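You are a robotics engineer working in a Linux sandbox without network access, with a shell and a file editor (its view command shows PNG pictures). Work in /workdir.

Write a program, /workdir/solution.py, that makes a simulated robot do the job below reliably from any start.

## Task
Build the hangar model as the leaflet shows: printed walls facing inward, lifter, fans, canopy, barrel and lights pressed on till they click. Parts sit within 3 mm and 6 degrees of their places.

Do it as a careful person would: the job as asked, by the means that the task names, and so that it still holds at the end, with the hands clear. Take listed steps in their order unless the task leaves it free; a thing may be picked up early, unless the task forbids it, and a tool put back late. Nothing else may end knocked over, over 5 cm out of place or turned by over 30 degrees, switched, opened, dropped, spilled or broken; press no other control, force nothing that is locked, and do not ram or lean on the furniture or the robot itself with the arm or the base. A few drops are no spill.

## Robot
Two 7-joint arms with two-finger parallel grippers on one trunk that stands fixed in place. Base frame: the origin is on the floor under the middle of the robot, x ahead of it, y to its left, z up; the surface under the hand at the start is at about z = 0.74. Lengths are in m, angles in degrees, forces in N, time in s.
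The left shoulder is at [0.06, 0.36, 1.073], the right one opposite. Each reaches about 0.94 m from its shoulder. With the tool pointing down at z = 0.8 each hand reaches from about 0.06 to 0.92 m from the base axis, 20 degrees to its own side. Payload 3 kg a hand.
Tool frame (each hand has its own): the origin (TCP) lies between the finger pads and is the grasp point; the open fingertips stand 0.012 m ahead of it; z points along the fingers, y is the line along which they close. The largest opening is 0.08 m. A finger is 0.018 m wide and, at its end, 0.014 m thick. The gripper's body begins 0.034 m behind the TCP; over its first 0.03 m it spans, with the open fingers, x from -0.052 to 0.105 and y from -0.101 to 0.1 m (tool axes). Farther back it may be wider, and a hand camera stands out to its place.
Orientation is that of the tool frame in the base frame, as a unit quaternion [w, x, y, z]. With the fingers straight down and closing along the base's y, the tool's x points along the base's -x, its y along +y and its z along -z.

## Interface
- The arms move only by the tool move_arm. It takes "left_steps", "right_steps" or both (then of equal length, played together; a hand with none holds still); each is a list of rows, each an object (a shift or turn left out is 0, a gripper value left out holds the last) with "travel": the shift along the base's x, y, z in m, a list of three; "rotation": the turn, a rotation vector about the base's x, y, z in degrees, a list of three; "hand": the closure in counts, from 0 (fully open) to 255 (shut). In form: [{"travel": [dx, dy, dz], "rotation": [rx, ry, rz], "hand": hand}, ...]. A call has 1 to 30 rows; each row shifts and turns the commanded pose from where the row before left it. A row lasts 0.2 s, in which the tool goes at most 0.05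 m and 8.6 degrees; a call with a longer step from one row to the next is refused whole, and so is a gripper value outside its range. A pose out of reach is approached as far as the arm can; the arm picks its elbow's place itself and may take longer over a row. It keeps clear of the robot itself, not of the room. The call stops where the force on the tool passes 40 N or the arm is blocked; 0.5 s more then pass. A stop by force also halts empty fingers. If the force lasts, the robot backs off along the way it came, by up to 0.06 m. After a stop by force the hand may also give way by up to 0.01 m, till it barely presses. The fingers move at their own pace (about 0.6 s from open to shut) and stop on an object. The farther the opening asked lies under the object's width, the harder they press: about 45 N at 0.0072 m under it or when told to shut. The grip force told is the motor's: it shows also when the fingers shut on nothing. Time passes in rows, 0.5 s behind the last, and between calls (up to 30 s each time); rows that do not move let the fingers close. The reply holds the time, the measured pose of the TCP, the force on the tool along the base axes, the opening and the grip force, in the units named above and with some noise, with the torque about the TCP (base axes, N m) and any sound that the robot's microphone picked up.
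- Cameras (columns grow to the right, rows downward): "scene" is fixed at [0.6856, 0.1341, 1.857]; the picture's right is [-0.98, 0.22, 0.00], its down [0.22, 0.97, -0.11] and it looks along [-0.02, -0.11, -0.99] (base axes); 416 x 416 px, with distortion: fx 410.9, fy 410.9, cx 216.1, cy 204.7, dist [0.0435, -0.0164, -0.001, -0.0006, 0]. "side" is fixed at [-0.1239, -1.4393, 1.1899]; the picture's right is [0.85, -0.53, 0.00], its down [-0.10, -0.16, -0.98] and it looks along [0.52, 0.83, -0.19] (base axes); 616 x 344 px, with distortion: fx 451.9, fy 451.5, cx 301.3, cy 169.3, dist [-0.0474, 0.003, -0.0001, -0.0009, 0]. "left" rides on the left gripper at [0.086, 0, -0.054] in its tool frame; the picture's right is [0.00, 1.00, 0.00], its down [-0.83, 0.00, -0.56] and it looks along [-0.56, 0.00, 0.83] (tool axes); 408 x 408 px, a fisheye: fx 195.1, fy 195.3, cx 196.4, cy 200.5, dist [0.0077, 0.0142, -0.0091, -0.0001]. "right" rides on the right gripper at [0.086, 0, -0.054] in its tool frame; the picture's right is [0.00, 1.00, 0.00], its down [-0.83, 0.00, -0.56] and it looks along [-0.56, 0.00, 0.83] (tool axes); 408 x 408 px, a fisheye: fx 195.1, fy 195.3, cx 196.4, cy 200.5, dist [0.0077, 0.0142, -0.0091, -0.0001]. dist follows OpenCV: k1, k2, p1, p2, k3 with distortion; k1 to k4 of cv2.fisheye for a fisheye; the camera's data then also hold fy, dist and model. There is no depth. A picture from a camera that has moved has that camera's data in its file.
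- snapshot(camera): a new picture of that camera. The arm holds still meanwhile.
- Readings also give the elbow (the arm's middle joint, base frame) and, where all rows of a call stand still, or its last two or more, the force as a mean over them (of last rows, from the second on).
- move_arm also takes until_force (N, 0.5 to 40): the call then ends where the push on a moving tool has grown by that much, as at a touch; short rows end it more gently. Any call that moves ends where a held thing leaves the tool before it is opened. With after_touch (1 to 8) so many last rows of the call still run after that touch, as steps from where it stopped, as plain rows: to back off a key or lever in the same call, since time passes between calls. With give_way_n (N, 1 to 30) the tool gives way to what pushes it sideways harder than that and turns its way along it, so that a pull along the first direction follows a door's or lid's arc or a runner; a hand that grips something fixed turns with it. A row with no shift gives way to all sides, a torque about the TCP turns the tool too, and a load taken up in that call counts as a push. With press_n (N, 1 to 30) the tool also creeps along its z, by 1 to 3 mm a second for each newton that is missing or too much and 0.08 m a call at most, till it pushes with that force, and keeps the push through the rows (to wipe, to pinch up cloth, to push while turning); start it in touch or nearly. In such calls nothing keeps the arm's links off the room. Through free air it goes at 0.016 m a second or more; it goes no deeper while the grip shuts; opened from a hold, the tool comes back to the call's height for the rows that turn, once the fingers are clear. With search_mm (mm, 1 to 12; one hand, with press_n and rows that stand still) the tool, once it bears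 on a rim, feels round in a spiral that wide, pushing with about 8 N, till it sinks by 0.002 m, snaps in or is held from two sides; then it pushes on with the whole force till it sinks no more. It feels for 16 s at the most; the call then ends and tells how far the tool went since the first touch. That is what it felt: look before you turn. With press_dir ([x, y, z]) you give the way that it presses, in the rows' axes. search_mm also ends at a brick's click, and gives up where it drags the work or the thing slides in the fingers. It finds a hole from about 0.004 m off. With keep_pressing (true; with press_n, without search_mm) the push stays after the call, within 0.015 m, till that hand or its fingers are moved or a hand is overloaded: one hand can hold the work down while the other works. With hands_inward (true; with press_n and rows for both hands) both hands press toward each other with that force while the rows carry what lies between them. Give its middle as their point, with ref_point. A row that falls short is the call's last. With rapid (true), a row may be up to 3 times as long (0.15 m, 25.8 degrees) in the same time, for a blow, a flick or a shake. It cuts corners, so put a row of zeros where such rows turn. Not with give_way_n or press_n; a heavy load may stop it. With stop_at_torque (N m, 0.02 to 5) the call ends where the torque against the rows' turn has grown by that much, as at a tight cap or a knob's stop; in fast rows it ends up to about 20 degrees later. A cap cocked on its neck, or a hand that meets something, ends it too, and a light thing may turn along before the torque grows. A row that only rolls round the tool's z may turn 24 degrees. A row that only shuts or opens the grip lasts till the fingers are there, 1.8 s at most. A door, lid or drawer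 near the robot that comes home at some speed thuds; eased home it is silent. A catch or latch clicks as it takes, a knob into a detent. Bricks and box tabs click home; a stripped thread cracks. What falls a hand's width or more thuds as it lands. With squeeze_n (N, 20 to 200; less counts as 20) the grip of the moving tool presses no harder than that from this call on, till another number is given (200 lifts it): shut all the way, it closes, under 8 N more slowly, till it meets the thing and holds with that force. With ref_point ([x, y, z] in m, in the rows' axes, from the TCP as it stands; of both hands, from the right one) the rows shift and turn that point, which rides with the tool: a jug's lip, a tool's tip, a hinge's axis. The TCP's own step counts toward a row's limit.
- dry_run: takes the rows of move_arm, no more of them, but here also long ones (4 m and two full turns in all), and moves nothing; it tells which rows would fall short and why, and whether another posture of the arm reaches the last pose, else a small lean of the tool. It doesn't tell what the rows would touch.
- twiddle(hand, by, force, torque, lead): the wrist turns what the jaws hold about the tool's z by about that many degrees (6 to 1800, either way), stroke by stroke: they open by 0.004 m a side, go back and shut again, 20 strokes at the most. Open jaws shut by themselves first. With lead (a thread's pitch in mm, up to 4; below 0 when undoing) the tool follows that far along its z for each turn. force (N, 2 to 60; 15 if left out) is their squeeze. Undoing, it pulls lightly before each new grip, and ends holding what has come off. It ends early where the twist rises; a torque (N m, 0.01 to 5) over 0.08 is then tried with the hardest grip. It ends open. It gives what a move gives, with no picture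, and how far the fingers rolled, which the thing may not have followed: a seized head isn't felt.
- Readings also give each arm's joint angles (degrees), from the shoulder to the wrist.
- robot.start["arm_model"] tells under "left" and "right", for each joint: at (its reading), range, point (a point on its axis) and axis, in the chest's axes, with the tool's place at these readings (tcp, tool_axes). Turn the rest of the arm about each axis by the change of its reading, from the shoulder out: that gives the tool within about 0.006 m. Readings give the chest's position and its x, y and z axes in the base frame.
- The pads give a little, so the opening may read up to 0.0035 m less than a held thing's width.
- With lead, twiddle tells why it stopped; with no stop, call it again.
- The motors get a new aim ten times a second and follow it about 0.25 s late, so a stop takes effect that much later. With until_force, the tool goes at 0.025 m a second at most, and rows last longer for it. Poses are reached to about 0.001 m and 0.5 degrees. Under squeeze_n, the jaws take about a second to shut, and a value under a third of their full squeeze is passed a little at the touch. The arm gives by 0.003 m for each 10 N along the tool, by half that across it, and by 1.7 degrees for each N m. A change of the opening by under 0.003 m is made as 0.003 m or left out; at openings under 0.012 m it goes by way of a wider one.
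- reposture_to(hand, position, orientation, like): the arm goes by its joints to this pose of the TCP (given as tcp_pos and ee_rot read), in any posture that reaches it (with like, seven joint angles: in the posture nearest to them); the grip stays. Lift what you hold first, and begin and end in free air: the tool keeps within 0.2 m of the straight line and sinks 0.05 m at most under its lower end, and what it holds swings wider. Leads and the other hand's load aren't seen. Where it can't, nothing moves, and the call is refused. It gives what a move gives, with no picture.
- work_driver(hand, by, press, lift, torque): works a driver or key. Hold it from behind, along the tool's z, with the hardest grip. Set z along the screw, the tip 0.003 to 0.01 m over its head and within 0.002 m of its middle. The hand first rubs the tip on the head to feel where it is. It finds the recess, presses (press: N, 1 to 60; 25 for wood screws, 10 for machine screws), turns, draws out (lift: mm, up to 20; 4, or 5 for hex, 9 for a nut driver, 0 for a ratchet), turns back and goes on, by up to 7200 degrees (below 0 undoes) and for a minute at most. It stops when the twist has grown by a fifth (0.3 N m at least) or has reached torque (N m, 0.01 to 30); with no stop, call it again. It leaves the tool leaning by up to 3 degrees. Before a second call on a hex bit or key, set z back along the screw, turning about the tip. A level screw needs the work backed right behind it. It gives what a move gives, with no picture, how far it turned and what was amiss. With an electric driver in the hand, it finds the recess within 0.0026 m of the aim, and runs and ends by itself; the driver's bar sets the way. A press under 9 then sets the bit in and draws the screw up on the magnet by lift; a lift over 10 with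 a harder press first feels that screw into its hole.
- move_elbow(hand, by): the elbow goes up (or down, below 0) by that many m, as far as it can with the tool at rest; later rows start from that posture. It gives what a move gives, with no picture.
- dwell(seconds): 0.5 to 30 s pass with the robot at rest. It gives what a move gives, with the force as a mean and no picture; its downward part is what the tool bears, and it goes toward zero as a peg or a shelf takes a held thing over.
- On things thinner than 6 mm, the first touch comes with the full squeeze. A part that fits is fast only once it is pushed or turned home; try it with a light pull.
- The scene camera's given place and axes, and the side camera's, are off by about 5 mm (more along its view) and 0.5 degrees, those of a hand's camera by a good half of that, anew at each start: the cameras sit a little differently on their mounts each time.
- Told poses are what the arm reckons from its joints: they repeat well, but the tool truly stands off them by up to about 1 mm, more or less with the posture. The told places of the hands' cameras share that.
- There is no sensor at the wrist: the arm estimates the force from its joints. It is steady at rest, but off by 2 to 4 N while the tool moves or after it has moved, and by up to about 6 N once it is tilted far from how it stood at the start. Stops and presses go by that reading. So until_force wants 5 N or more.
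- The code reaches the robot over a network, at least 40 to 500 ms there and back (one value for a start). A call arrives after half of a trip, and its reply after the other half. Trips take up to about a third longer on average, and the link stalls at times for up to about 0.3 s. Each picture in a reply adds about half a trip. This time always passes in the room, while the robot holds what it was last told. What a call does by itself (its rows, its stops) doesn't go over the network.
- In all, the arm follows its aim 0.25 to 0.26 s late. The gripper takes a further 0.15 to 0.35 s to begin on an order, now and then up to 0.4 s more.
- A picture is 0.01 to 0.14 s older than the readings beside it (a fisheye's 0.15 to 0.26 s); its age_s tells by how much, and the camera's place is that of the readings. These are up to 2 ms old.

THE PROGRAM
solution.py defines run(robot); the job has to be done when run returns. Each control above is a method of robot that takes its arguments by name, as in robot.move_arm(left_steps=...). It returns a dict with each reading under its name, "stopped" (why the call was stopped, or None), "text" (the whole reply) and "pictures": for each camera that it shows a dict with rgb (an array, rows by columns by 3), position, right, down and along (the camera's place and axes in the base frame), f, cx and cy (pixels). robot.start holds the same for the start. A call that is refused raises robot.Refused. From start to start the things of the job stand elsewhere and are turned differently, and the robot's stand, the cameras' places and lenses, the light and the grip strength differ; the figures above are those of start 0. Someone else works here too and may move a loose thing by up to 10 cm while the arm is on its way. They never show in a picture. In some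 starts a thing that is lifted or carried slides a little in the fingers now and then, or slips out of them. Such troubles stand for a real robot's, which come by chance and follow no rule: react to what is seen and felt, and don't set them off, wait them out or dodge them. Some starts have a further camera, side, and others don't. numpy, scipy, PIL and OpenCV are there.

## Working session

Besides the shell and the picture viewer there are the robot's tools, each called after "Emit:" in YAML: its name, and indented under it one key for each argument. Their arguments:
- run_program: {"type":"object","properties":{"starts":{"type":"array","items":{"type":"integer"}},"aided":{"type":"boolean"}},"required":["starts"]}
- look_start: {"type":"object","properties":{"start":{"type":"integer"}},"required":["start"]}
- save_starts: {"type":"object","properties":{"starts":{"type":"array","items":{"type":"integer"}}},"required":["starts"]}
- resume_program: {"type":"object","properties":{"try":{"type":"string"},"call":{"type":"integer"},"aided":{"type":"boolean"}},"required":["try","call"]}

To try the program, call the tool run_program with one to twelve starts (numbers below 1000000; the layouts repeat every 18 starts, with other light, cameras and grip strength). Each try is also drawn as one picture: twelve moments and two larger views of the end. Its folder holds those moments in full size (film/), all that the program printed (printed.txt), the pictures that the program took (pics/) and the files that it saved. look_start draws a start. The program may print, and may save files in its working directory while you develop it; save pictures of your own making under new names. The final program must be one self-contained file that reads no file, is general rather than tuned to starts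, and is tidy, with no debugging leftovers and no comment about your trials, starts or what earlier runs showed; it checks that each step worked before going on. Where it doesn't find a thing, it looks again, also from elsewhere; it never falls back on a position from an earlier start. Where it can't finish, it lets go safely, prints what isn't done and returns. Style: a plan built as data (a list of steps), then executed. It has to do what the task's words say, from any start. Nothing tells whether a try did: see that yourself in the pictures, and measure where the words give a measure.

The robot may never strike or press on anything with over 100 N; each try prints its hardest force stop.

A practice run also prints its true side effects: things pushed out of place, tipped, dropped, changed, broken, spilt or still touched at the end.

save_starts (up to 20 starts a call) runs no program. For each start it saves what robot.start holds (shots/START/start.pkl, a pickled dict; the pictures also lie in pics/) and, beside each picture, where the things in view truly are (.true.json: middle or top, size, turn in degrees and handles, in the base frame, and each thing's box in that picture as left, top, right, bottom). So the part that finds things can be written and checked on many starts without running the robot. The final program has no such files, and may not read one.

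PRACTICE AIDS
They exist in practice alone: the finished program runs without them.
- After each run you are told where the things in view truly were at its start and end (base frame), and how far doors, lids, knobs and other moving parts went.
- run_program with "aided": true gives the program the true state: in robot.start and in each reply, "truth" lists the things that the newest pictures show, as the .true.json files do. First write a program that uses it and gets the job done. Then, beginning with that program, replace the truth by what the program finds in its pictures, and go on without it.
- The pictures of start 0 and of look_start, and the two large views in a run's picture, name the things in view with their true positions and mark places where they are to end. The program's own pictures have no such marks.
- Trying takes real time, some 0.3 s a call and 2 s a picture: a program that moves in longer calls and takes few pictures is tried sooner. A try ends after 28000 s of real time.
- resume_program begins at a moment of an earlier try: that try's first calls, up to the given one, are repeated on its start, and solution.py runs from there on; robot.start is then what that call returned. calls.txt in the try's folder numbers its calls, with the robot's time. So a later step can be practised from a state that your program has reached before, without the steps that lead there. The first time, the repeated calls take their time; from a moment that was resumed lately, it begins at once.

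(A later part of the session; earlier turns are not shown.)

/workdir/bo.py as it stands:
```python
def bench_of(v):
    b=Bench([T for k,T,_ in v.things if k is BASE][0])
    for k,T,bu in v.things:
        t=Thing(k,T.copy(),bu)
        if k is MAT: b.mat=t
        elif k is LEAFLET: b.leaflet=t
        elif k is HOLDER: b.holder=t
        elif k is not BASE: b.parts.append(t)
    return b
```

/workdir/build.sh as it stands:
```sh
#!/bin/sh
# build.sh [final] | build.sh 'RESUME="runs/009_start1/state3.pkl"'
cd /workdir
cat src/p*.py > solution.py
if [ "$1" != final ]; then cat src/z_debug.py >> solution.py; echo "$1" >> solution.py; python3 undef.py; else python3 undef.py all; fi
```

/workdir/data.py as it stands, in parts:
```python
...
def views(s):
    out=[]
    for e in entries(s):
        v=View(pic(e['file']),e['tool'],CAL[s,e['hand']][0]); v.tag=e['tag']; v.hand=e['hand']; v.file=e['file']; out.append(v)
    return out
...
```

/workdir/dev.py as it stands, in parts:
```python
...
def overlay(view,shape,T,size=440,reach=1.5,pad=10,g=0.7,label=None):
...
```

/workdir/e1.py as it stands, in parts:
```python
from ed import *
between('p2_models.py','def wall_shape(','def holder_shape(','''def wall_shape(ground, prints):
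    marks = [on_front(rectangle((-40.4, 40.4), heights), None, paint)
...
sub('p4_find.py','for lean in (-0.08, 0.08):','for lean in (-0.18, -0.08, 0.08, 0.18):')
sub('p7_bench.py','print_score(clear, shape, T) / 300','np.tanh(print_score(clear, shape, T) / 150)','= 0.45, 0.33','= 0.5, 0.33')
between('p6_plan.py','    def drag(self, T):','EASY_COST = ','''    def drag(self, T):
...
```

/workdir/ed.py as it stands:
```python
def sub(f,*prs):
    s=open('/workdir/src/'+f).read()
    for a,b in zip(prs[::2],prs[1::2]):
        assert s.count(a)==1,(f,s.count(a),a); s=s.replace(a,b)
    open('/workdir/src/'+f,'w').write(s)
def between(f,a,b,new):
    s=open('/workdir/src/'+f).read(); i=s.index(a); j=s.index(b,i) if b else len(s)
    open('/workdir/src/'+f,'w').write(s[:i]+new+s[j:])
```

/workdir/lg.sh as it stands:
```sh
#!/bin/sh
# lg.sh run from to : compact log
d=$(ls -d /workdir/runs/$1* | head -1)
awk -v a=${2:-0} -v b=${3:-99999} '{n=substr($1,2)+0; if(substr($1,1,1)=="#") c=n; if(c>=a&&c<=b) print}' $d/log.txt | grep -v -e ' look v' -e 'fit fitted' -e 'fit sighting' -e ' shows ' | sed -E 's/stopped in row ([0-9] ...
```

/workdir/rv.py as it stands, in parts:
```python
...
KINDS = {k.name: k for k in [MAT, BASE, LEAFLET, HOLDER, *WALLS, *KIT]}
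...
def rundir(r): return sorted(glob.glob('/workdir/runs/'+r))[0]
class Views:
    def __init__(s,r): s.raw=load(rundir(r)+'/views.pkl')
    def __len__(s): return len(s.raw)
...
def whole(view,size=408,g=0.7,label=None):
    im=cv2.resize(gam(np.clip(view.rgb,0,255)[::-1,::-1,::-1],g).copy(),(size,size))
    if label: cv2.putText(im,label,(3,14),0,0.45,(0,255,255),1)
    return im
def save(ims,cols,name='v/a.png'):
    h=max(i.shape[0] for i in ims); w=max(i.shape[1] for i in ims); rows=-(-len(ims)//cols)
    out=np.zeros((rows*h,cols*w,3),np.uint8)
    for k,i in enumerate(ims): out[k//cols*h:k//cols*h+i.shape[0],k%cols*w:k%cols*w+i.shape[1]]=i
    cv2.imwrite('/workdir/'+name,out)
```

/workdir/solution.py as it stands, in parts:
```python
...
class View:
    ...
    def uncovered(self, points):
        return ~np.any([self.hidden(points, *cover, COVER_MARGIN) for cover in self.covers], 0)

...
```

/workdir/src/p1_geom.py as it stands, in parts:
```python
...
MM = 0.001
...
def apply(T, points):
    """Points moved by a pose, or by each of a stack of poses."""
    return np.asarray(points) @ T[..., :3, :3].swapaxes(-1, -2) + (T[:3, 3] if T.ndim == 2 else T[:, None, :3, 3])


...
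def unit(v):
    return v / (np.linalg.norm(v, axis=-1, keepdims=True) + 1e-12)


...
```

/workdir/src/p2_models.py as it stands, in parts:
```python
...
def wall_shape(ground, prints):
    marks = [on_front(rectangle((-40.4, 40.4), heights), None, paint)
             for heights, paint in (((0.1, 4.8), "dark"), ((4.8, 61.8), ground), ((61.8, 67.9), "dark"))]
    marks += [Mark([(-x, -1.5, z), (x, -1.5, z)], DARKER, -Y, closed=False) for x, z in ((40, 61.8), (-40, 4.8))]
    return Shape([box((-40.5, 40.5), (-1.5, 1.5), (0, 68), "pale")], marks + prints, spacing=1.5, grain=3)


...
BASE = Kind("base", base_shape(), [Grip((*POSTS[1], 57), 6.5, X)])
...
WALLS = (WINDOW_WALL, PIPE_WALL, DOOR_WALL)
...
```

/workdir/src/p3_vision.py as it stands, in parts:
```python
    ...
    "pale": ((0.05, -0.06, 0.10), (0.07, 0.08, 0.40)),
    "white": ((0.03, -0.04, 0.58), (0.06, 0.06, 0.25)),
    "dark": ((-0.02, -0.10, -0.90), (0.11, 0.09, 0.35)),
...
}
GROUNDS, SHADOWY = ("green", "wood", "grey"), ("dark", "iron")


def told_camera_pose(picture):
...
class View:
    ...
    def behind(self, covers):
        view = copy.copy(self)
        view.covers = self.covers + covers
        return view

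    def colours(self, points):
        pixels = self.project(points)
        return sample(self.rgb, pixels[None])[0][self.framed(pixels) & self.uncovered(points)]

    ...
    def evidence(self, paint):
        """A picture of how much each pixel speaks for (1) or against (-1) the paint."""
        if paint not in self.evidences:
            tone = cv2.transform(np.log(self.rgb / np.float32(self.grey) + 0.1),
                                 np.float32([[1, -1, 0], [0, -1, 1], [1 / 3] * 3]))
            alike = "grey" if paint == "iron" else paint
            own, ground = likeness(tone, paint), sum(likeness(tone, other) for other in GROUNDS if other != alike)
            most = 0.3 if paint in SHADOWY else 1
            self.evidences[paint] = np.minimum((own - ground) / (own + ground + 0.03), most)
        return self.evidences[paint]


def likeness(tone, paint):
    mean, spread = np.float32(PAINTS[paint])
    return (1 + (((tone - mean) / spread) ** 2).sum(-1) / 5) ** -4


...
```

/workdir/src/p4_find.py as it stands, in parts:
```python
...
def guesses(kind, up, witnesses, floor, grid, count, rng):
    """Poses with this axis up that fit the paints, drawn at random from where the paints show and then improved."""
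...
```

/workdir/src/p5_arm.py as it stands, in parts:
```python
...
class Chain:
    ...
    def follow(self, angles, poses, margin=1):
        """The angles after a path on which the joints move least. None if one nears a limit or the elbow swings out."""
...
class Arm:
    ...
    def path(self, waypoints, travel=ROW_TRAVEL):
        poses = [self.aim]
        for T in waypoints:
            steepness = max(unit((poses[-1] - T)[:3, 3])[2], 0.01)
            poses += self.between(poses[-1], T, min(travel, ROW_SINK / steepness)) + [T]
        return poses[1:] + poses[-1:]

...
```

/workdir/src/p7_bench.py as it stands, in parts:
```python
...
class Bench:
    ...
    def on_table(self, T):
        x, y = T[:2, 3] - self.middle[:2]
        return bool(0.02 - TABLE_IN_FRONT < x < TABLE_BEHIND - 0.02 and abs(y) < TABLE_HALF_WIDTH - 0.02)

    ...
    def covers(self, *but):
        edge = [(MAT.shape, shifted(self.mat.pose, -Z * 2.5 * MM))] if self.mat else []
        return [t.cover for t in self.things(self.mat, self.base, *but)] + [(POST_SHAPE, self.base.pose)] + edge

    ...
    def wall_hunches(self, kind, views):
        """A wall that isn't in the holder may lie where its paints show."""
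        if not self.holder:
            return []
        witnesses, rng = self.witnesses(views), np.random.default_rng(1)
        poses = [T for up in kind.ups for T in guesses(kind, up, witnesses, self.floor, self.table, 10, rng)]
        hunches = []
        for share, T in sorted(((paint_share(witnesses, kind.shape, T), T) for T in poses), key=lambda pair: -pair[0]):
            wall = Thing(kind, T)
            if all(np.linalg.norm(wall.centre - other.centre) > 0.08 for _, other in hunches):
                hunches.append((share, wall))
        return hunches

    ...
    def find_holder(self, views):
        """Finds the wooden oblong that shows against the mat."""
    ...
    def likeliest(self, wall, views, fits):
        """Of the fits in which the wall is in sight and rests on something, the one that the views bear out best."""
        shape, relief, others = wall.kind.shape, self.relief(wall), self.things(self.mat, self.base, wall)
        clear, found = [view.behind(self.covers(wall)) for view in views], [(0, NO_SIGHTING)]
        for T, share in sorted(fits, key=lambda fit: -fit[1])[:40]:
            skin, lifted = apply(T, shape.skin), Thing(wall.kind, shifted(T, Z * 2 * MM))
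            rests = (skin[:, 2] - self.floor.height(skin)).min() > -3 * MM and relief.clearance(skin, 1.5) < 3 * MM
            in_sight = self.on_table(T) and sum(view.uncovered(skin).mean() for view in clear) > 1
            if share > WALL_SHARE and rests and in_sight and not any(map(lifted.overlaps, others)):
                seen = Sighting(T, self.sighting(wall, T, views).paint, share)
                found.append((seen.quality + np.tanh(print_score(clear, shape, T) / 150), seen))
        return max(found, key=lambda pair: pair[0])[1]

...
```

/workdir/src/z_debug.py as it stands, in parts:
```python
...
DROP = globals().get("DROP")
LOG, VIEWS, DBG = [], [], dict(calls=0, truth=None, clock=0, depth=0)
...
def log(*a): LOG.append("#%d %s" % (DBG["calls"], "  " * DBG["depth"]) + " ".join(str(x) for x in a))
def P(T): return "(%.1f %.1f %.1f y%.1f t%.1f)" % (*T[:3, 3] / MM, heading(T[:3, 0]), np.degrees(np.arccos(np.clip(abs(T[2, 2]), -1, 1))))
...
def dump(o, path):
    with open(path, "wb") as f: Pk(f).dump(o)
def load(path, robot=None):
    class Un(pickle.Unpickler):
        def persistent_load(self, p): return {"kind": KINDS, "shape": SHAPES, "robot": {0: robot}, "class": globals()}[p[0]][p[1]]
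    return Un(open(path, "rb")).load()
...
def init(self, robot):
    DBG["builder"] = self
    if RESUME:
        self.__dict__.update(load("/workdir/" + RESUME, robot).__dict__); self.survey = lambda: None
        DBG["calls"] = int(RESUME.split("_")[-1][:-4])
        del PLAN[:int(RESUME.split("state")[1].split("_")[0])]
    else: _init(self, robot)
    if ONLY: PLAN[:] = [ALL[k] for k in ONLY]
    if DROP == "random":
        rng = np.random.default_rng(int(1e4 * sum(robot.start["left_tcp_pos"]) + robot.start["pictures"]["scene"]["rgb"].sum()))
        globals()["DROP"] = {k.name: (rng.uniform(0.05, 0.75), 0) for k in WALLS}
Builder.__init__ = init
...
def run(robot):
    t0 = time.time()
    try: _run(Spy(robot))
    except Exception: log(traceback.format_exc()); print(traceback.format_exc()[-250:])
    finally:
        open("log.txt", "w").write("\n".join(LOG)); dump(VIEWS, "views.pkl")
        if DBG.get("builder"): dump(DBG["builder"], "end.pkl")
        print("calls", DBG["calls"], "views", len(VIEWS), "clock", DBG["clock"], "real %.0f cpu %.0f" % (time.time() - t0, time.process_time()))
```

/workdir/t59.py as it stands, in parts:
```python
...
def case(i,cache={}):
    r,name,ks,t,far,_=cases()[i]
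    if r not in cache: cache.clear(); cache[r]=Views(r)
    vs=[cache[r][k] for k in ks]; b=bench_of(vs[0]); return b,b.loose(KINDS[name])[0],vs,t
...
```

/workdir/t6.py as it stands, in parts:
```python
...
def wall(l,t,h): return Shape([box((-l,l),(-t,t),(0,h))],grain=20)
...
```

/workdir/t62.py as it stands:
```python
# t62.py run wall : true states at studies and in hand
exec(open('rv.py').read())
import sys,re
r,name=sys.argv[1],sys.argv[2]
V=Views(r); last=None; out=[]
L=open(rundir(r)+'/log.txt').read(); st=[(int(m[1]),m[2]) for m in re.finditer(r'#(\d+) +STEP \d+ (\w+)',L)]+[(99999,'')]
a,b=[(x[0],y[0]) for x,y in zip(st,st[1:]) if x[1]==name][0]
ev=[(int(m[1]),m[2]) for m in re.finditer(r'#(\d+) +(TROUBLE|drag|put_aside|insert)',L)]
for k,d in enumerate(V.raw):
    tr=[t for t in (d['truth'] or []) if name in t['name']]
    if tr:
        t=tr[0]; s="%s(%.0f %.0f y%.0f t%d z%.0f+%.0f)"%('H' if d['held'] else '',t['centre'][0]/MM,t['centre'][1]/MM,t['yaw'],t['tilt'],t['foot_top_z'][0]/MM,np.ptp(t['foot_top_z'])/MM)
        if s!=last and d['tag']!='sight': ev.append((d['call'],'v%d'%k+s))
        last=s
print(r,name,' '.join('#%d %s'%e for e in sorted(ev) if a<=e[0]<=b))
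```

```bash
cd /workdir && python3 - <<'E'
s=open('src/z_debug.py').read()
s=s.replace('''dump(VIEWS, "views.pkl")''','''[dump(VIEWS[k:k + 100], "views%s.pkl" % (k // 100 or "")) for k in range(0, len(VIEWS), 100)]''')
open('src/z_debug.py','w').write(s)
s=open('rv.py').read()
s=s.replace('''s.raw=load(rundir(r)+'/views.pkl')''','''s.raw=sum((load(f) for f in sorted(glob.glob(rundir(r)+'/views*.pkl'))),[])''')
open('rv.py','w').write(s)
E
cat > t69.py <<'E'
exec(open('rv.py').read()); exec(open('bo.py').read())
import os
def tone(c,g): return (np.float32([[1,-1,0],[0,-1,1],[1/3]*3])@np.log(c/g+0.1).T).T
for r in ['029_start61','027_start64','025_start61','025_start63','025_start66','031_start75','031_start79','031_start88']:
    V=Views(r); flat,stand,plate=[],[],[]
    for k,d in enumerate(V.raw):
        if not d['things'] or not d['truth'] or d['call']<100: continue
        v=None
        for kd,T,bu in d['things']:
            if kd not in WALLS: continue
            t=[t for t in d['truth'] if kd.name in t['name']]
            if not t or np.linalg.norm(apply(T,kd.shape.centre)-t[0]['centre'])>0.003 or np.linalg.norm(T[:3,3]-d['pose'][:3,3])>0.25: continue
            if unit(d['pose'][:3,3]-apply(T,kd.shape.centre))@T[:3,1]<0.3: continue
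            v=v or V[k]; b=bench_of(v); w=[p for p in b.parts if p.kind is kd][0]
            pts=apply(T,np.array([(x,1.5,z) for x in range(-30,31,10) for z in range(20,61,10)])*MM)
            c=v.behind(b.covers(w)).colours(pts)
            if len(c)>10: (flat if T[2,1]>0.7 else stand).append(np.median(tone(c,v.grey),0))
        if v:
            c=v.behind(b.covers()).colours(apply(b.base.pose,BASE.shape.skin[BASE.shape.paint=='grey']))
            if len(c)>50: plate.append(np.median(tone(c,v.grey),0))
    print(r,*["%s %d %s %s"%(n,len(x),np.round(np.mean(x,0),2),np.round(np.std(x,0),2)) for n,x in (('flat',flat),('stand',stand),('plate',plate)) if x],sep='\n   ')
E
python3 t69.py
```

```text
029_start61
   flat 37 [ 0.01 -0.01  0.32] [0.01 0.01 0.16]
   plate 38 [-0.    0.03  0.17] [0.   0.   0.07]
027_start64
025_start61
   stand 11 [ 0.05 -0.13 -0.44] [0.02 0.02 0.07]
   plate 9 [-0.    0.03  0.08] [0.01 0.01 0.12]
025_start63
   stand 12 [ 0.04 -0.12 -0.55] [0.02 0.02 0.09]
   plate 10 [ 0.01 -0.   -0.07] [0.02 0.05 0.27]
025_start66
   stand 9 [ 0.05 -0.13 -0.57] [0.02 0.02 0.07]
   plate 7 [ 0.01  0.02 -0.02] [0.   0.01 0.11]
031_start75
   stand 1 [ 0.03 -0.1  -0.55] [0. 0. 0.]
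   plate 1 [ 0.    0.01 -0.35] [0. 0. 0.]
031_start79
   stand 1 [ 0.02 -0.09 -0.36] [0. 0. 0.]
   plate 1 [ 0.    0.01 -0.37] [0. 0. 0.]
031_start88
   stand 2 [ 0.06 -0.09 -0.39] [0.02 0.01 0.09]
   plate 2 [ 0.02  0.03 -0.03] [0.   0.01 0.3 ]
```

```bash
cd /workdir && python3 - <<'E'
from ed import *
sub('p3_vision.py','''    "white": (''','''    "plain": ((0.015, -0.015, 0.30), (0.04, 0.04, 0.40)),
    "white": (''','''GROUNDS, SHADOWY = ("green", "wood", "grey"), ("dark", "iron")
''','''GROUNDS, SHADOWY = ("green", "wood", "grey"), ("dark", "iron")
IN_SHADE = {"plain": "pale"}
''','''            own, ground = likeness(tone, paint), sum(likeness(tone, other) for other in GROUNDS if other != alike)
''','''            own = np.max([likeness(tone, name) for name in {paint, IN_SHADE.get(paint, paint)}], 0)
            ground = sum(likeness(tone, other) for other in GROUNDS if other != alike)
''')
sub('p2_models.py','(0, 68), "pale")','(0, 68), "plain")')
sub('p7_bench.py','poses = [T for up in kind.ups for T in guesses(kind, up, witnesses, self.floor, self.table, 10, rng)]','poses = [T for up in (Y, -Y) for T in guesses(kind, up, witnesses, self.floor, self.table, 10, rng)]',
'if all(np.linalg.norm(wall.centre - other.centre) > 0.08 for _, other in hunches):','if self.on_table(T) and all(np.linalg.norm(wall.centre - other.centre) > 0.08 for _, other in hunches):')
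sub('z_debug.py','''    if DROP == "random":
''','''    if DROP in ("random", "one"):
''','''globals()["DROP"] = {k.name: (rng.uniform(0.05, 0.75), 0) for k in WALLS}''','''globals()["DROP"] = {k.name: (rng.uniform(0.05, 0.85), 0) for k in (WALLS if DROP == "random" else [WALLS[rng.integers(3)]])}''')
E
python3 - <<'E'
import pickle,os
C=pickle.load(open('/workdir/v/wallcases.pkl','rb'))
print([i for i,c in enumerate(C) if os.path.exists('/workdir/runs/'+c[0]+'/views.pkl')])
E
ls v/*.txt; grep -n "find_missing" runs/029_start61/log.txt runs/027_start64/log.txt | cut -c1-120
```

```text
[9, 10, 11, 12, 13, 14, 15, 16, 17, 18, 20, 21, 22, 23, 24, 25, 26, 27]
v/d13.txt
v/o1.txt
v/o2.txt
v/w0.txt
v/w1.txt
v/want.txt
runs/029_start61/log.txt:57:#53   find_missing [v1 v3 v5 v6 v7 v8]
runs/027_start64/log.txt:1312:#925   find_missing [v96 v97 v98 v99 v100 v101]
```

```bash
cd /workdir && (python3 t59.py 'range(9,19)' > v/n0.txt & python3 t59.py 'range(20,28)' > v/n1.txt; wait); cat v/n0.txt v/n1.txt; echo; cat v/w0.txt v/w1.txt | awk '$1>=9 && $1<=27' | sort -n | cut -c1-100
```

```text
 9 2764 pipe v0 far 63 t 79 | True e1.1 ez0.8 t78 p0.33 e0.74 pr890 26s 
10 2764 pipe v8 far  1 t 79 | True e1.1 ez1.3 t78 p0.38 e0.74 pr1302 32s 
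11 2764 pipe v14 far  1 t 90 | True e1.1 ez0.0 t90 p0.58 e0.72 pr1235 27s 
12 2764 pipe v41 far  1 t 90 | True e1.5 ez0.0 t90 p0.54 e0.69 pr1201 24s 
13 2764 pipe v55 far 29 t 90 | True e1.2 ez0.0 t90 p0.57 e0.75 pr1221 30s 
14 2764 pipe v58 far  1 t 90 | True e0.9 ez0.5 t90 p0.39 e0.74 pr1242 27s 
15 2764 pipe v67 far  3 t 85 | True e0.8 ez0.8 t84 p0.35 e0.74 pr1337 26s 
16 2764 pipe v86 far243 t 90 | True e345.1 ez82.1 t77 p0.15 e0.61 pr0 15s WRONG
17 2764 pipe v113 far 10 t 90 | True e1.2 ez1.5 t89 p0.65 e0.72 pr1283 35s 
18 2764 pipe v140 far  1 t 90 | True e0.8 ez1.1 t89 p0.65 e0.72 pr1353 35s 
20 2961 pipe v78 far 81 t 90 | True e1.0 ez0.0 t90 p0.44 e0.81 pr0 26s 
21 2961 pipe v81 far  1 t 90 | True e1.2 ez0.0 t90 p0.43 e0.76 pr0 27s 
22 2961 wind v110 far 84 t 90 | True e0.8 ez1.8 t89 p0.36 e0.73 pr640 21s 
23 2961 wind v113 far  1 t 90 | True e0.5 ez0.8 t90 p0.37 e0.71 pr577 24s 
24 2961 wind v116 far 44 t 97 | True e0.6 ez0.6 t97 p0.38 e0.69 pr629 26s 
25 2961 wind v119 far  1 t 97 | True e0.8 ez1.0 t97 p0.38 e0.70 pr637 26s 
26 2961 wind v122 far 37 t 92 | True e0.6 ez0.5 t91 p0.42 e0.69 pr651 28s 
27 2961 wind v125 far  1 t 92 | True e0.5 ez0.5 t92 p0.37 e0.68 pr663 27s 
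```

```bash
cd /workdir && cat > t65.py <<'E'
exec(open('t59.py').read().split("if __name__=='__main__':\n    C")[0])
b,w,vs,t=case(16); print(P(w.pose),t); ok=b.follow(w,vs); print(ok,P(w.pose),b.middle)
save([overlay(v.behind(b.covers(w)),w.kind.shape,w.pose,400,pad=40) for v in vs]+[whole(v,400) for v in vs],3)
E
python3 t65.py
```

```text
(435.6 9.1 741.9 y-126.1 t84.6) {'name': 'pipe wall panel', 'centre': [0.606, 0.185, 0.763], 'size': [0.081, 0.003, 0.068], 'yaw': 0.0, 'tilt': 90, 'foot_top_z': [0.75, 0.775]}
True (587.4 -123.9 802.7 y80.4 t77.4) [ 0.6651 -0.0901  0.7655]
```

View /workdir/v/a.png

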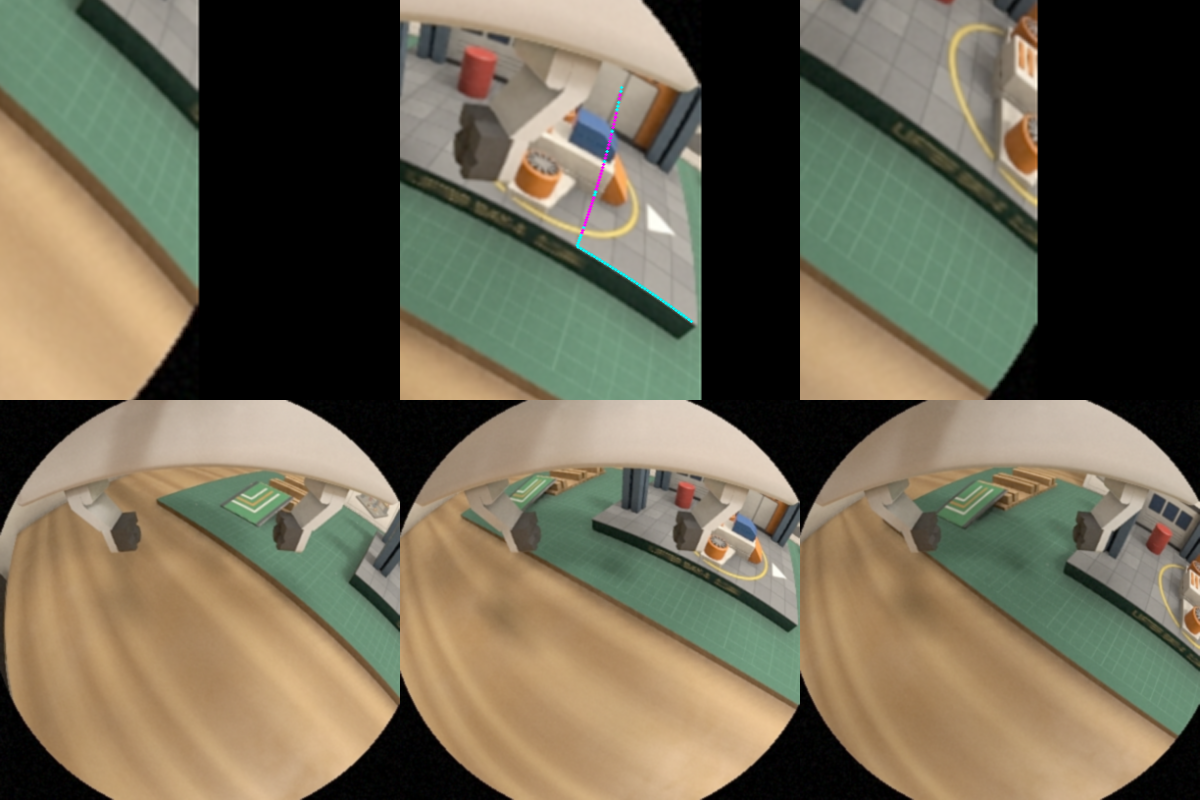

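```bash
cd /workdir && python3 - <<'E'
from ed import *
sub('p7_bench.py','sum(view.uncovered(skin).mean() for view in clear) > 1','sum(len(view.colours(skin)) for view in clear) > len(skin)')
E
python3 t59.py '[16,20,22]'; cat > t70.py <<'E'
# wall hunches on a logged search
exec(open('rv.py').read()); exec(open('bo.py').read()); import sys,time
V=Views(sys.argv[1]); ks=eval(sys.argv[2]); vs=[V[k] for k in ks]; b=bench_of(vs[0]); kind=KINDS[sys.argv[3]+' wall']
b.parts=[p for p in b.parts if p.kind is not kind]; b.holder=b.holder or b.find_holder(vs)
print([t['centre'] for k in ks for t in V.raw[k]['truth'] if sys.argv[3] in t['name']][:1])
for s,w in b.wall_hunches(kind,vs): print("%.2f"%s,np.round(w.centre,3))
E
python3 t70.py 027_start64 'range(96,108)' pipe; python3 t70.py 029_start61 '[78,79]' pipe;  ./build.sh 'DROP="one"'
```

```text
16 2764 pipe v86 far243 t 90 | False e243.4 ez22.8 t85 p-0.86 e0.03 pr-701 13s MISS
20 2961 pipe v78 far 81 t 90 | True e1.0 ez0.0 t90 p0.44 e0.81 pr0 22s 
22 2961 wind v110 far 84 t 90 | True e0.8 ez1.8 t89 p0.36 e0.73 pr640 18s 
[[0.606, 0.185, 0.763]]
0.23 [ 0.636 -0.176  0.767]
0.23 [0.609 0.183 0.751]
-0.02 [ 0.625 -0.067  0.767]
[[0.646, 0.189, 0.752]]
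0.39 [0.648 0.188 0.751]
0.11 [ 0.592 -0.084  0.767]
-0.48 [0.625 0.104 0.767]
```

Emit:
run_program:
  starts: [90,91,92,93,95,97,100]
  aided: true

```text
start 90: the program ran to its end; ended at 3037 s after 1120 calls; force stops 0; side effects: none; picture: runs/032_start90/film.png
truly, at the start (base frame, m): grooved pillar middle [0.69, 0.213, 0.785], turned -145.0 degrees; grooved pillar middle [0.924, 0.374, 0.751], turned 65.0 degrees; grooved pillar middle [0.564, 0.348, 0.785], turned -24.0 degrees; grooved pillar middle [0.711, 0.267, 0.785], turned -171.0 degrees; door wall panel middle [0.696, 0.335, 0.79], turned -90.0 degrees; pipe wall panel middle [0.748, 0.335, 0.79], turned -90.0 degrees; window wall panel middle [0.8, 0.335, 0.79], turned -90.0 degrees; corner rail middle [0.903, -0.28, 0.751], turned 5.0 degrees; warning light middle [0.57, 0.004, 0.76], turned -9.0 degrees; warning light middle [0.661, -0.205, 0.76], turned -77.0 degrees; lifter hull middle [0.606, -0.128, 0.763], turned 103.0 degrees; cockpit canopy middle [0.75, -0.328, 0.757], turned 108.0 degrees; fuel barrel middle [0.717, -0.374, 0.751], turned -37.0 degrees; lift fan middle [0.609, -0.292, 0.756], turned 30.0 degrees; lift fan middle [0.604, -0.209, 0.756], turned 130.0 degrees; hangar base middle [0.713, 0.06, 0.802], turned -90.0 degrees
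truly, at the end (base frame, m): grooved pillar middle [0.774, 0.155, 0.801], turned -90.0 degrees; grooved pillar middle [0.773, -0.035, 0.801], turned 1.0 degrees; grooved pillar middle [0.678, 0.155, 0.801], turned 0.0 degrees; grooved pillar middle [0.774, 0.06, 0.801], turned -90.0 degrees; door wall panel middle [0.773, 0.012, 0.8], turned -91.0 degrees; pipe wall panel middle [0.725, 0.154, 0.8], turned 0.0 degrees; window wall panel middle [0.774, 0.107, 0.8], turned -90.0 degrees; corner rail middle [0.725, 0.06, 0.841], turned -90.0 degrees; warning light middle [0.678, 0.155, 0.856], turned 18.0 degrees; warning light middle [0.773, -0.035, 0.857], turned -66.0 degrees; lifter hull middle [0.689, 0.033, 0.779], turned -90.0 degrees; cockpit canopy middle [0.689, 0.028, 0.793], turned -90.0 degrees; fuel barrel middle [0.733, 0.11, 0.781], turned 59.0 degrees; lift fan middle [0.648, 0.05, 0.778], turned 37.0 degrees; lift fan middle [0.73, 0.05, 0.778], turned -66.0 degrees; slotted wall holder middle [0.747, 0.335, 0.76], turned -90.0 degrees
The hangar is built.
calls 1120 views 288 clock 3036.5 real 3014 cpu 606

start 91: the program ran to its end; ended at 1088 s after 495 calls; force stops 0; side effects: none; picture: runs/032_start91/film.png
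truly, at the start (base frame, m): grooved pillar middle [0.662, 0.105, 0.785], turned 86.0 degrees; grooved pillar middle [0.543, -0.079, 0.785], turned 163.0 degrees; grooved pillar middle [0.592, 0.28, 0.785], turned -16.0 degrees; grooved pillar middle [0.722, 0.264, 0.785], turned -52.0 degrees; door wall panel middle [0.646, 0.185, 0.79], turned -90.0 degrees; pipe wall panel middle [0.698, 0.185, 0.79], turned -90.0 degrees; window wall panel middle [0.75, 0.185, 0.79], turned -90.0 degrees; corner rail middle [0.735, -0.365, 0.755], turned -90.0 degrees; warning light middle [0.641, -0.288, 0.76], turned -86.0 degrees; warning light middle [0.576, -0.441, 0.76], turned -121.0 degrees; lifter hull middle [0.561, -0.297, 0.763], turned 29.0 degrees; cockpit canopy middle [0.652, -0.235, 0.757], turned 172.0 degrees; fuel barrel middle [0.703, -0.44, 0.765], turned -90.0 degrees; lift fan middle [0.604, -0.5, 0.747], turned -67.0 degrees; lift fan middle [0.706, -0.502, 0.746], turned 170.0 degrees; slotted wall holder middle [0.698, 0.185, 0.76], turned -90.0 degrees
truly, at the end (base frame, m): grooved pillar middle [0.723, -0.09, 0.801], turned 0.0 degrees; grooved pillar middle [0.723, 0.005, 0.801], turned -180.0 degrees; grooved pillar middle [0.628, 0.005, 0.801], turned 0.0 degrees; grooved pillar middle [0.723, -0.185, 0.801], turned -90.0 degrees; door wall panel middle [0.723, -0.137, 0.8], turned -90.0 degrees; pipe wall panel middle [0.712, 0.125, 0.766], turned -44.0 degrees; window wall panel middle [0.75, 0.185, 0.79], turned -90.0 degrees; corner rail middle [0.736, -0.365, 0.755], turned -90.0 degrees; warning light middle [0.641, -0.288, 0.76], turned -86.0 degrees; warning light middle [0.576, -0.441, 0.76], turned -121.0 degrees; lifter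 hull middle [0.639, -0.117, 0.779], turned -90.0 degrees; cockpit canopy middle [0.639, -0.122, 0.793], turned -90.0 degrees; fuel barrel middle [0.683, -0.04, 0.781], turned 0.0 degrees; lift fan middle [0.68, -0.1, 0.778], turned -145.0 degrees; lift fan middle [0.598, -0.1, 0.778], turned -99.0 degrees; slotted wall holder middle [0.698, 0.185, 0.76], turned -90.0 degrees
py", line 2054, in make_room
    ends = np.array([part.centre, goal[:3, 3]])
ValueError: setting an array element with a sequence. The requested array has an inhomogeneous shape after 2 dimensions. The detected shape was (2, 3) + inhomogeneous part.

calls 495 views 136 clock 1087.5 real 1212 cpu 230

start 92: the program ran to its end; ended at 1707 s after 756 calls; force stops 2, the hardest at 40 N; side effects: none; picture: runs/032_start92/film.png
truly, at the start (base frame, m): grooved pillar middle [0.527, 0.341, 0.785], turned -109.0 degrees; grooved pillar middle [0.869, 0.227, 0.751], turned 104.0 degrees; grooved pillar middle [0.601, 0.276, 0.785], turned 35.0 degrees; grooved pillar middle [0.529, -0.014, 0.785], turned -136.0 degrees; door wall panel middle [0.646, 0.235, 0.79], turned -90.0 degrees; pipe wall panel middle [0.698, 0.235, 0.79], turned -90.0 degrees; window wall panel middle [0.75, 0.235, 0.79], turned -90.0 degrees; corner rail middle [0.735, -0.315, 0.755], turned -90.0 degrees; warning light middle [0.585, -0.281, 0.76], turned 62.0 degrees; warning light middle [0.515, -0.285, 0.76], turned -93.0 degrees; lifter hull middle [0.559, -0.221, 0.763], turned 89.0 degrees; cockpit canopy middle [0.552, -0.41, 0.757], turned 20.0 degrees; fuel barrel middle [0.562, -0.453, 0.756], turned -132.0 degrees; lift fan middle [0.644, -0.201, 0.756], turned -34.0 degrees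; lift fan middle [0.641, -0.433, 0.756], turned 101.0 degrees; slotted wall holder middle [0.698, 0.235, 0.76], turned -90.0 degrees
truly, at the end (base frame, m): grooved pillar middle [0.723, -0.04, 0.801], turned -90.0 degrees; grooved pillar middle [0.723, -0.135, 0.801], turned -180.0 degrees; grooved pillar middle [0.723, 0.055, 0.801], turned 1.0 degrees; grooved pillar middle [0.628, 0.055, 0.801], turned 178.0 degrees; door wall panel middle [0.723, -0.087, 0.8], turned -90.0 degrees; pipe wall panel middle [0.676, 0.054, 0.8], turned 0.0 degrees; window wall panel middle [0.723, 0.007, 0.8], turned -90.0 degrees; corner rail middle [0.675, -0.041, 0.841], turned -90.0 degrees; warning light middle [0.723, -0.135, 0.856], turned 81.0 degrees; warning light middle [0.628, 0.055, 0.856], turned -71.0 degrees; lifter hull middle [0.639, -0.067, 0.779], turned -90.0 degrees; cockpit canopy middle [0.639, -0.072, 0.793], turned -90.0 degrees; fuel barrel middle [0.683, 0.01, 0.781], turned 43.0 degrees; lift fan middle [0.598, -0.05, 0.777], turned -39.0 degrees; lift fan middle [0.68, -0.05, 0.777], turned -68.0 degrees; slotted wall holder middle [0.697, 0.235, 0.76], turned -90.0 degrees
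#275 trouble: the canopy isn't where it was
The hangar is built.
calls 756 views 198 clock 1707.2 real 1875 cpu 245

start 93: the program ran to its end; ended at 2737 s after 1324 calls; force stops 1, the hardest at 47 N; side effects: none; picture: runs/032_start93/film.png
truly, at the start (base frame, m): grooved pillar middle [0.56, 0.408, 0.751], turned 155.0 degrees; grooved pillar middle [0.681, 0.424, 0.751], turned -94.0 degrees; grooved pillar middle [0.644, 0.176, 0.785], turned 149.0 degrees; grooved pillar middle [0.695, 0.309, 0.785], turned 69.0 degrees; door wall panel middle [0.696, 0.235, 0.79], turned -90.0 degrees; pipe wall panel middle [0.748, 0.235, 0.79], turned -90.0 degrees; window wall panel middle [0.8, 0.235, 0.79], turned -90.0 degrees; corner rail middle [0.786, -0.315, 0.755], turned -90.0 degrees; warning light middle [0.698, -0.331, 0.76], turned 4.0 degrees; warning light middle [0.633, -0.401, 0.76], turned -21.0 degrees; lifter hull middle [0.55, -0.25, 0.76], turned -143.0 degrees; cockpit canopy middle [0.708, -0.46, 0.75], turned 153.0 degrees; fuel barrel middle [0.643, -0.46, 0.755], turned -112.0 degrees; lift fan middle [0.664, -0.215, 0.756], turned -105.0 degrees; lift fan middle [0.685, -0.377, 0.756], turned 94.0 degrees; slotted wall holder middle [0.748, 0.235, 0.76], turned -90.0 degrees
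truly, at the end (base frame, m): grooved pillar middle [0.734, -0.039, 0.801], turned 0.0 degrees; grooved pillar middle [0.733, -0.133, 0.801], turned 180.0 degrees; grooved pillar middle [0.639, 0.056, 0.801], turned -180.0 degrees; grooved pillar middle [0.734, 0.057, 0.801], turned 1.0 degrees; door wall panel middle [0.7, 0.034, 0.794], turned -75.0 degrees; pipe wall panel middle [0.748, 0.235, 0.79], turned -90.0 degrees; window wall panel middle [0.8, 0.235, 0.79], turned -90.0 degrees; corner rail middle [0.786, -0.315, 0.755], turned -90.0 degrees; warning light middle [0.698, -0.331, 0.76], turned 4.0 degrees; warning light middle [0.633, -0.401, 0.76], turned -21.0 degrees; lifter hull middle [0.649, -0.066, 0.779], turned -90.0 degrees; cockpit canopy middle [0.649, -0.071, 0.793], turned -90.0 degrees; fuel barrel middle [0.693, 0.011, 0.781], turned 80.0 degrees; lift fan middle [0.69, -0.049, 0.777], turned 61.0 degrees; lift fan middle [0.608, -0.049, 0.777], turned 98.0 degrees
#521 trouble: the door wall isn't where it was
Not done: the door wall isn't fitted; the pipe wall isn't fitted; the window wall isn't fitted; the rail isn't fitted; the light isn't fitted; the light isn't fitted; no door wall is to be seen
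calls 1324 views 448 clock 2737.3 real 2302 cpu 339

start 95: the program ran to its end; ended at 1809 s after 799 calls; force stops 0; side effects: none; picture: runs/032_start95/film.png
truly, at the start (base frame, m): grooved pillar middle [0.546, 0.313, 0.751], turned 25.0 degrees; grooved pillar middle [0.639, 0.001, 0.785], turned 53.0 degrees; grooved pillar middle [0.706, 0.194, 0.785], turned -117.0 degrees; grooved pillar middle [0.616, 0.386, 0.785], turned 98.0 degrees; door wall panel middle [0.746, 0.285, 0.79], turned -90.0 degrees; pipe wall panel middle [0.798, 0.285, 0.79], turned -90.0 degrees; window wall panel middle [0.85, 0.285, 0.79], turned -90.0 degrees; corner rail middle [0.835, -0.265, 0.755], turned -90.0 degrees; warning light middle [0.64, -0.088, 0.76], turned -138.0 degrees; warning light middle [0.653, -0.35, 0.76], turned -90.0 degrees; lifter hull middle [0.626, -0.247, 0.763], turned 17.0 degrees; cockpit canopy middle [0.679, -0.385, 0.757], turned 162.0 degrees; fuel barrel middle [0.803, -0.34, 0.765], turned -90.0 degrees; lift fan middle [0.718, -0.29, 0.756], turned -90.0 degrees; lift fan middle [0.71, -0.211, 0.756], turned -75.0 degrees; slotted wall holder middle [0.798, 0.285, 0.76], turned -90.0 degrees
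truly, at the end (base frame, m): grooved pillar middle [0.786, -0.081, 0.801], turned 180.0 degrees; grooved pillar middle [0.785, 0.109, 0.801], turned 87.0 degrees; grooved pillar middle [0.785, 0.014, 0.801], turned -1.0 degrees; grooved pillar middle [0.69, 0.109, 0.801], turned 90.0 degrees; door wall panel middle [0.785, -0.033, 0.8], turned -89.0 degrees; pipe wall panel middle [0.738, 0.109, 0.8], turned 0.0 degrees; window wall panel middle [0.784, 0.062, 0.8], turned -89.0 degrees; corner rail middle [0.738, 0.014, 0.841], turned -90.0 degrees; warning light middle [0.69, 0.109, 0.856], turned -115.0 degrees; warning light middle [0.786, -0.081, 0.856], turned -83.0 degrees; lifter hull middle [0.701, -0.014, 0.779], turned -90.0 degrees; cockpit canopy middle [0.701, -0.019, 0.793], turned -90.0 degrees; fuel barrel middle [0.745, 0.064, 0.781], turned -71.0 degrees; lift fan middle [0.66, 0.003, 0.778], turned -80.0 degrees; lift fan middle [0.742, 0.004, 0.777], turned 88.0 degrees
#68 trouble: the barrel isn't where it was
The hangar is built.
calls 799 views 209 clock 1809.4 real 1924 cpu 255

start 97: the program ran to its end; ended at 3050 s after 1207 calls; force stops 1, the hardest at 53 N; side effects: none; picture: runs/032_start97/film.png
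truly, at the start (base frame, m): grooved pillar middle [0.523, 0.389, 0.785], turned -32.0 degrees; grooved pillar middle [0.542, 0.075, 0.785], turned 38.0 degrees; grooved pillar middle [0.605, 0.389, 0.785], turned 34.0 degrees; grooved pillar middle [0.532, 0.23, 0.785], turned 14.0 degrees; door wall panel middle [0.646, 0.285, 0.79], turned -90.0 degrees; pipe wall panel middle [0.698, 0.285, 0.79], turned -90.0 degrees; window wall panel middle [0.75, 0.285, 0.79], turned -90.0 degrees; corner rail middle [0.736, -0.265, 0.755], turned -90.0 degrees; warning light middle [0.653, -0.162, 0.76], turned 177.0 degrees; warning light middle [0.611, -0.221, 0.76], turned 158.0 degrees; lifter hull middle [0.52, -0.205, 0.763], turned 159.0 degrees; cockpit canopy middle [0.703, -0.26, 0.757], turned -90.0 degrees; fuel barrel middle [0.571, -0.476, 0.751], turned -96.0 degrees; lift fan middle [0.61, -0.166, 0.756], turned 155.0 degrees; lift fan middle [0.825, -0.269, 0.746], turned 115.0 degrees; slotted wall holder middle [0.698, 0.285, 0.76], turned -90.0 degrees
truly, at the end (base frame, m): grooved pillar middle [0.723, -0.085, 0.801], turned -90.0 degrees; grooved pillar middle [0.723, 0.01, 0.801], turned 0.0 degrees; grooved pillar middle [0.628, 0.105, 0.801], turned 0.0 degrees; grooved pillar middle [0.723, 0.105, 0.801], turned 0.0 degrees; door wall panel middle [0.392, 0.215, 0.742], turned 64.0 degrees; pipe wall panel middle [0.698, 0.287, 0.79], turned -90.0 degrees; window wall panel middle [0.75, 0.286, 0.79], turned -90.0 degrees; corner rail middle [0.736, -0.265, 0.755], turned -90.0 degrees; warning light middle [0.653, -0.162, 0.76], turned 177.0 degrees; warning light middle [0.611, -0.221, 0.76], turned 158.0 degrees; lifter hull middle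 [0.639, -0.017, 0.779], turned -90.0 degrees; cockpit canopy middle [0.639, -0.022, 0.793], turned -90.0 degrees; fuel barrel middle [0.683, 0.06, 0.781], turned 2.0 degrees; lift fan middle [0.68, 0.0, 0.778], turned -44.0 degrees; lift fan middle [0.598, 0.0, 0.778], turned 121.0 degrees; slotted wall holder middle [0.698, 0.285, 0.76], turned -90.0 degrees
#521 trouble: the holder isn't where it was
#564 trouble: the holder isn't where it was
#603 trouble: the holder isn't where it was
#639 trouble: the left arm: stopped in row 24 (left hand): the held thing left the tool; the commanded pose is now the measured one
#650 trouble: the door wall isn't where it was
#714 trouble: the holder isn't where it was
#748 trouble: the holder isn't where it was
#783 trouble: the holder isn't where it was
#817 trouble: the holder isn't where it was
#852 trouble: the holder isn't where it was
#883 trouble: the left arm: stopped in row 6 (left hand): the held thing left the tool; the commanded pose is now the measured one
#916 trouble: the holder isn't where it was
#950 trouble: the holder isn't where it was
#952 trouble: the left arm: stopped in row 30 (left hand): the held thing left the tool; the commanded pose is now the measured one
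#985 trouble: the holder isn't where it was
#1019 trouble: the holder isn't where it was
#1054 trouble: the holder isn't where it was
#1088 trouble: the holder isn't where it was
#1090 trouble: the left arm: stopped in row 30 (left hand): the held thing left the tool; the commanded pose is now the measured one
#1123 trouble: the holder isn't where it was
#1162 trouble: the holder isn't where it was
#1197 trouble: the holder isn't where it was
Not done: the door wall isn't fitted; the pipe wall isn't fitted; the window wall isn't fitted; the rail isn't fitted; the light isn't fitted; the light isn't fitted; the holder isn't where it was
calls 1207 views 310 clock 3050.4 real 3052 cpu 704

start 100: the program ran to its end; ended at 1168 s after 519 calls; force stops 0; side effects: none; picture: runs/032_start100/film.png
truly, at the start (base frame, m): grooved pillar middle [0.588, 0.287, 0.785], turned -63.0 degrees; grooved pillar middle [0.544, -0.007, 0.785], turned -31.0 degrees; grooved pillar middle [0.53, 0.191, 0.785], turned -84.0 degrees; grooved pillar middle [0.54, -0.056, 0.785], turned -85.0 degrees; door wall panel middle [0.646, 0.185, 0.79], turned -90.0 degrees; pipe wall panel middle [0.698, 0.185, 0.79], turned -90.0 degrees; window wall panel middle [0.75, 0.185, 0.79], turned -90.0 degrees; corner rail middle [0.736, -0.365, 0.755], turned -90.0 degrees; warning light middle [0.735, -0.501, 0.748], turned -7.0 degrees; warning light middle [0.611, -0.395, 0.76], turned 171.0 degrees; lifter hull middle [0.573, -0.292, 0.763], turned -100.0 degrees; cockpit canopy middle [0.625, -0.507, 0.753], turned -90.0 degrees; fuel barrel middle [0.862, -0.44, 0.751], turned -54.0 degrees; lift fan middle [0.548, -0.196, 0.756], turned 44.0 degrees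; lift fan middle [0.618, -0.45, 0.756], turned -90.0 degrees; slotted wall holder middle [0.698, 0.185, 0.76], turned -90.0 degrees
truly, at the end (base frame, m): grooved pillar middle [0.724, 0.005, 0.801], turned -90.0 degrees; grooved pillar middle [0.628, 0.005, 0.801], turned -90.0 degrees; grooved pillar middle [0.723, -0.185, 0.801], turned -179.0 degrees; grooved pillar middle [0.723, -0.09, 0.801], turned -91.0 degrees; door wall panel middle [0.723, -0.138, 0.8], turned -90.0 degrees; pipe wall panel middle [0.703, 0.168, 0.772], turned -78.0 degrees; window wall panel middle [0.75, 0.185, 0.79], turned -90.0 degrees; corner rail middle [0.736, -0.365, 0.755], turned -90.0 degrees; warning light middle [0.735, -0.501, 0.748], turned -7.0 degrees; warning light middle [0.611, -0.395, 0.76], turned 171.0 degrees; lifter hull middle [0.639, -0.117, 0.779], turned -90.0 degrees; cockpit canopy middle [0.639, -0.122, 0.793], turned -90.0 degrees; fuel barrel middle [0.683, -0.04, 0.781], turned -1.0 degrees; lift fan middle [0.598, -0.1, 0.778], turned 23.0 degrees; lift fan middle [0.68, -0.1, 0.778], turned 92.0 degrees; slotted wall holder middle [0.698, 0.185, 0.76], turned -90.0 degrees
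py", line 2054, in make_room
    ends = np.array([part.centre, goal[:3, 3]])
ValueError: setting an array element with a sequence. The requested array has an inhomogeneous shape after 2 dimensions. The detected shape was (2, 3) + inhomogeneous part.

calls 519 views 140 clock 1168.0 real 1322 cpu 217
```

```bash
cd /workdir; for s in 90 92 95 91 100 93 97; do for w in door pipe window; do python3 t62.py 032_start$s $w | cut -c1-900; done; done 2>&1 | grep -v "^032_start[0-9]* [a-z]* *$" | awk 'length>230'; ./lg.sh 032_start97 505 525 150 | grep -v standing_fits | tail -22
```

```text
032_start90 door #457 v128(696 335 y-90 t0 z756+68) #483 v134(758 231 y-90 t90 z750+3) #510 v143H(428 174 y-45 t90 z759+4) #519 v144(428 174 y-45 t90 z740+3) #538 v149H(431 49 y-113 t90 z760+81) #548 v150(456 73 y43 t90 z740+3) #576 v158H(430 91 y18 t90 z760+81) #586 v159(431 91 y45 t90 z740+81) #605 v164H(429 110 y-45 t0 z759+68) #614 v165(403 85 y-45 t90 z740+3) #642 v173H(409 91 y-2 t90 z760+81) #652 v174(379 60 y-135 t90 z740+3) #680 v182H(433 68 y-107 t90 z760+81) #690 v183(458 94 y-135 t90 z740+3) #716 v191H(432 25 y-155 t90 z759+81) #726 v192(400 -8 y45 t90 z740+3) #756 v200H(432 -15 y-39 t90 z760+81) #766 v201(402 -45 y-135 t90 z740+3) #792 v209H(410 3 y-75 t90 z759+81) #802 v210(410 47 y-90 t90 z740+3) #829 v218H(409 67 y-180 t90 z761+3) #838 v219(409 67 y180 t90 z740+3) #859 v224H(430 110 y-134 t90 z760+81) #869 v225(430 112 y90 t90 z740+81) #884 insert #913 v236(698 336 y-90 t
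032_start97 door #433 v125(646 285 y-90 t0 z756+68) #459 v131(700 204 y-89 t90 z750+3) #487 v140H(572 210 y-180 t90 z771+3) #497 v141(572 210 y180 t90 z750+3) #514 insert #521 TROUBLE #528 v147H(571 210 y-180 t90 z772+4) #537 v148(572 210 y-180 t90 z750+3) #557 insert #564 TROUBLE #567 v155H(573 210 y-180 t90 z770+4) #576 v156(573 210 y-180 t90 z750+3) #596 insert #603 TROUBLE #606 v163H(574 210 y-180 t90 z771+4) #615 v164(574 210 y-180 t90 z750+3) #635 insert #639 TROUBLE #643 v170(390 228 y64 t90 z740+3) #650 TROUBLE #710 insert #714 TROUBLE #718 v196H(390 224 y64 t90 z760+4) #726 v197(390 224 y64 t90 z740+3) #745 insert #748 TROUBLE #752 v204H(391 225 y64 t90 z760+3) #760 v205(391 225 y64 t90 z740+3) #779 insert #783 TROUBLE #787 v212H(391 228 y65 t90 z761+4) #795 v213(391 227 y65 t90 z740+3) #814 insert #817 TROUBLE #821 v220H(393 228 y65 t90 z759+9) #829 v221(393 227 y65 t90 z740+3)
#511 . l 3 [ 0. 0. -1.5] -> [549.5 208.9 764.5] F [3.2, 0.9, 6.2] op79.6 
#512 resting_pose door wall(572.5 242.6 751.5 y180.0 t90.0) (572.5 243.1 751.3 y180.0 t90.0) [v144 v145]
#512 = True 0.2s
#512 = (572.4 243.1 750.5 y-180.0 t90.0) 0.4s
#513 . l 4 [0. 0. 0.] hand=255 -> [549.2 208.8 764.5] F [2.5, -1.1, 6.4] op66.7 
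#514 . l 6 [ 0. 0. 25.] -> [549.5 209.1 787.8] F [1.4, 0.0, -1.5] op66.7 
#514 insert left(660.0 284.2 817.5 y0.1 t41.0) c5.0 op80 holder(696.9 284.3 747.9 y90.1 t0.0) 0.016 [(-1.8 0.0 0.0 y0.0 t3.0) (-1.8 -0.3 0.0 y0.0 t3.0
#515 . l 30 [-26.31 130.53 313.09] -> [ 521.6 339.2 1102.3] F [1.8, 0.5, -0.2] op66.7 
#516 . l 8 [-4.21 20.89 31.81] -> [ 517.8 360.1 1134.3] F [1.3, 0.0, 0.2] op66.7 
#517 . l repo 0 0.0 hand=left position=[0.519756, 0.360024, 1.1331] orientation=[0, 0, 1, 0] like=[3.2136578319422853, -17.522822011183237, -2.8891749
#518 . l 30 [ 139.09 -75.86 -226.05] -> [659.4 284.3 906.4] F [0.5, 0.2, 2.4] op66.7 
#519 . l 6 [ 0. 0. -44.07] -> [659.8 284.8 862. ] F [1.8, -0.4, 1.3] op66.7 
#520 . l 2 [ 0. 0. -7.65] uf=12 -> [660. 284.7 855.1] F [1.7, -0.4, 1.5] op66.7 
#521 load v146 [-0.00 0.13 -0.10 | -0.01 0.09 0.00] True
#521 fit measure holder (696.9 284.3 747.9 y90.1 t0.0) [0.00 0.00 0.00 | 0.00 0.00 0.00] 0.00
#521 TROUBLE the holder isn't where it was
#521 free_hands
#522 . l 5 [ 0. 0. 17.65] -> [659.6 284.6 872.2] F [1.7, -2.3, 0.6] op66.7 
#522 set_down left(549.3 208.6 766.7 y-0.0 t49.0) c2.3 op80
#523 . l 30 [-139.09 75.86 260.12] -> [ 520.2 359.8 1133.1] F [2.5, 0.7, -0.9] op66.7 
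#524 . l 4 [0. 0. 0.] -> [ 520.2 359.9 1133.2] F [2.3, 0.6, -0.7] op66.7 
#525 . l repo 0 0.0 hand=left position=[0.519756, 0.360024, 1.1331] orientation=[0, 0, 1, 0] like=[3.2136578319422853, -17.522822011183237, -2.8891749
```

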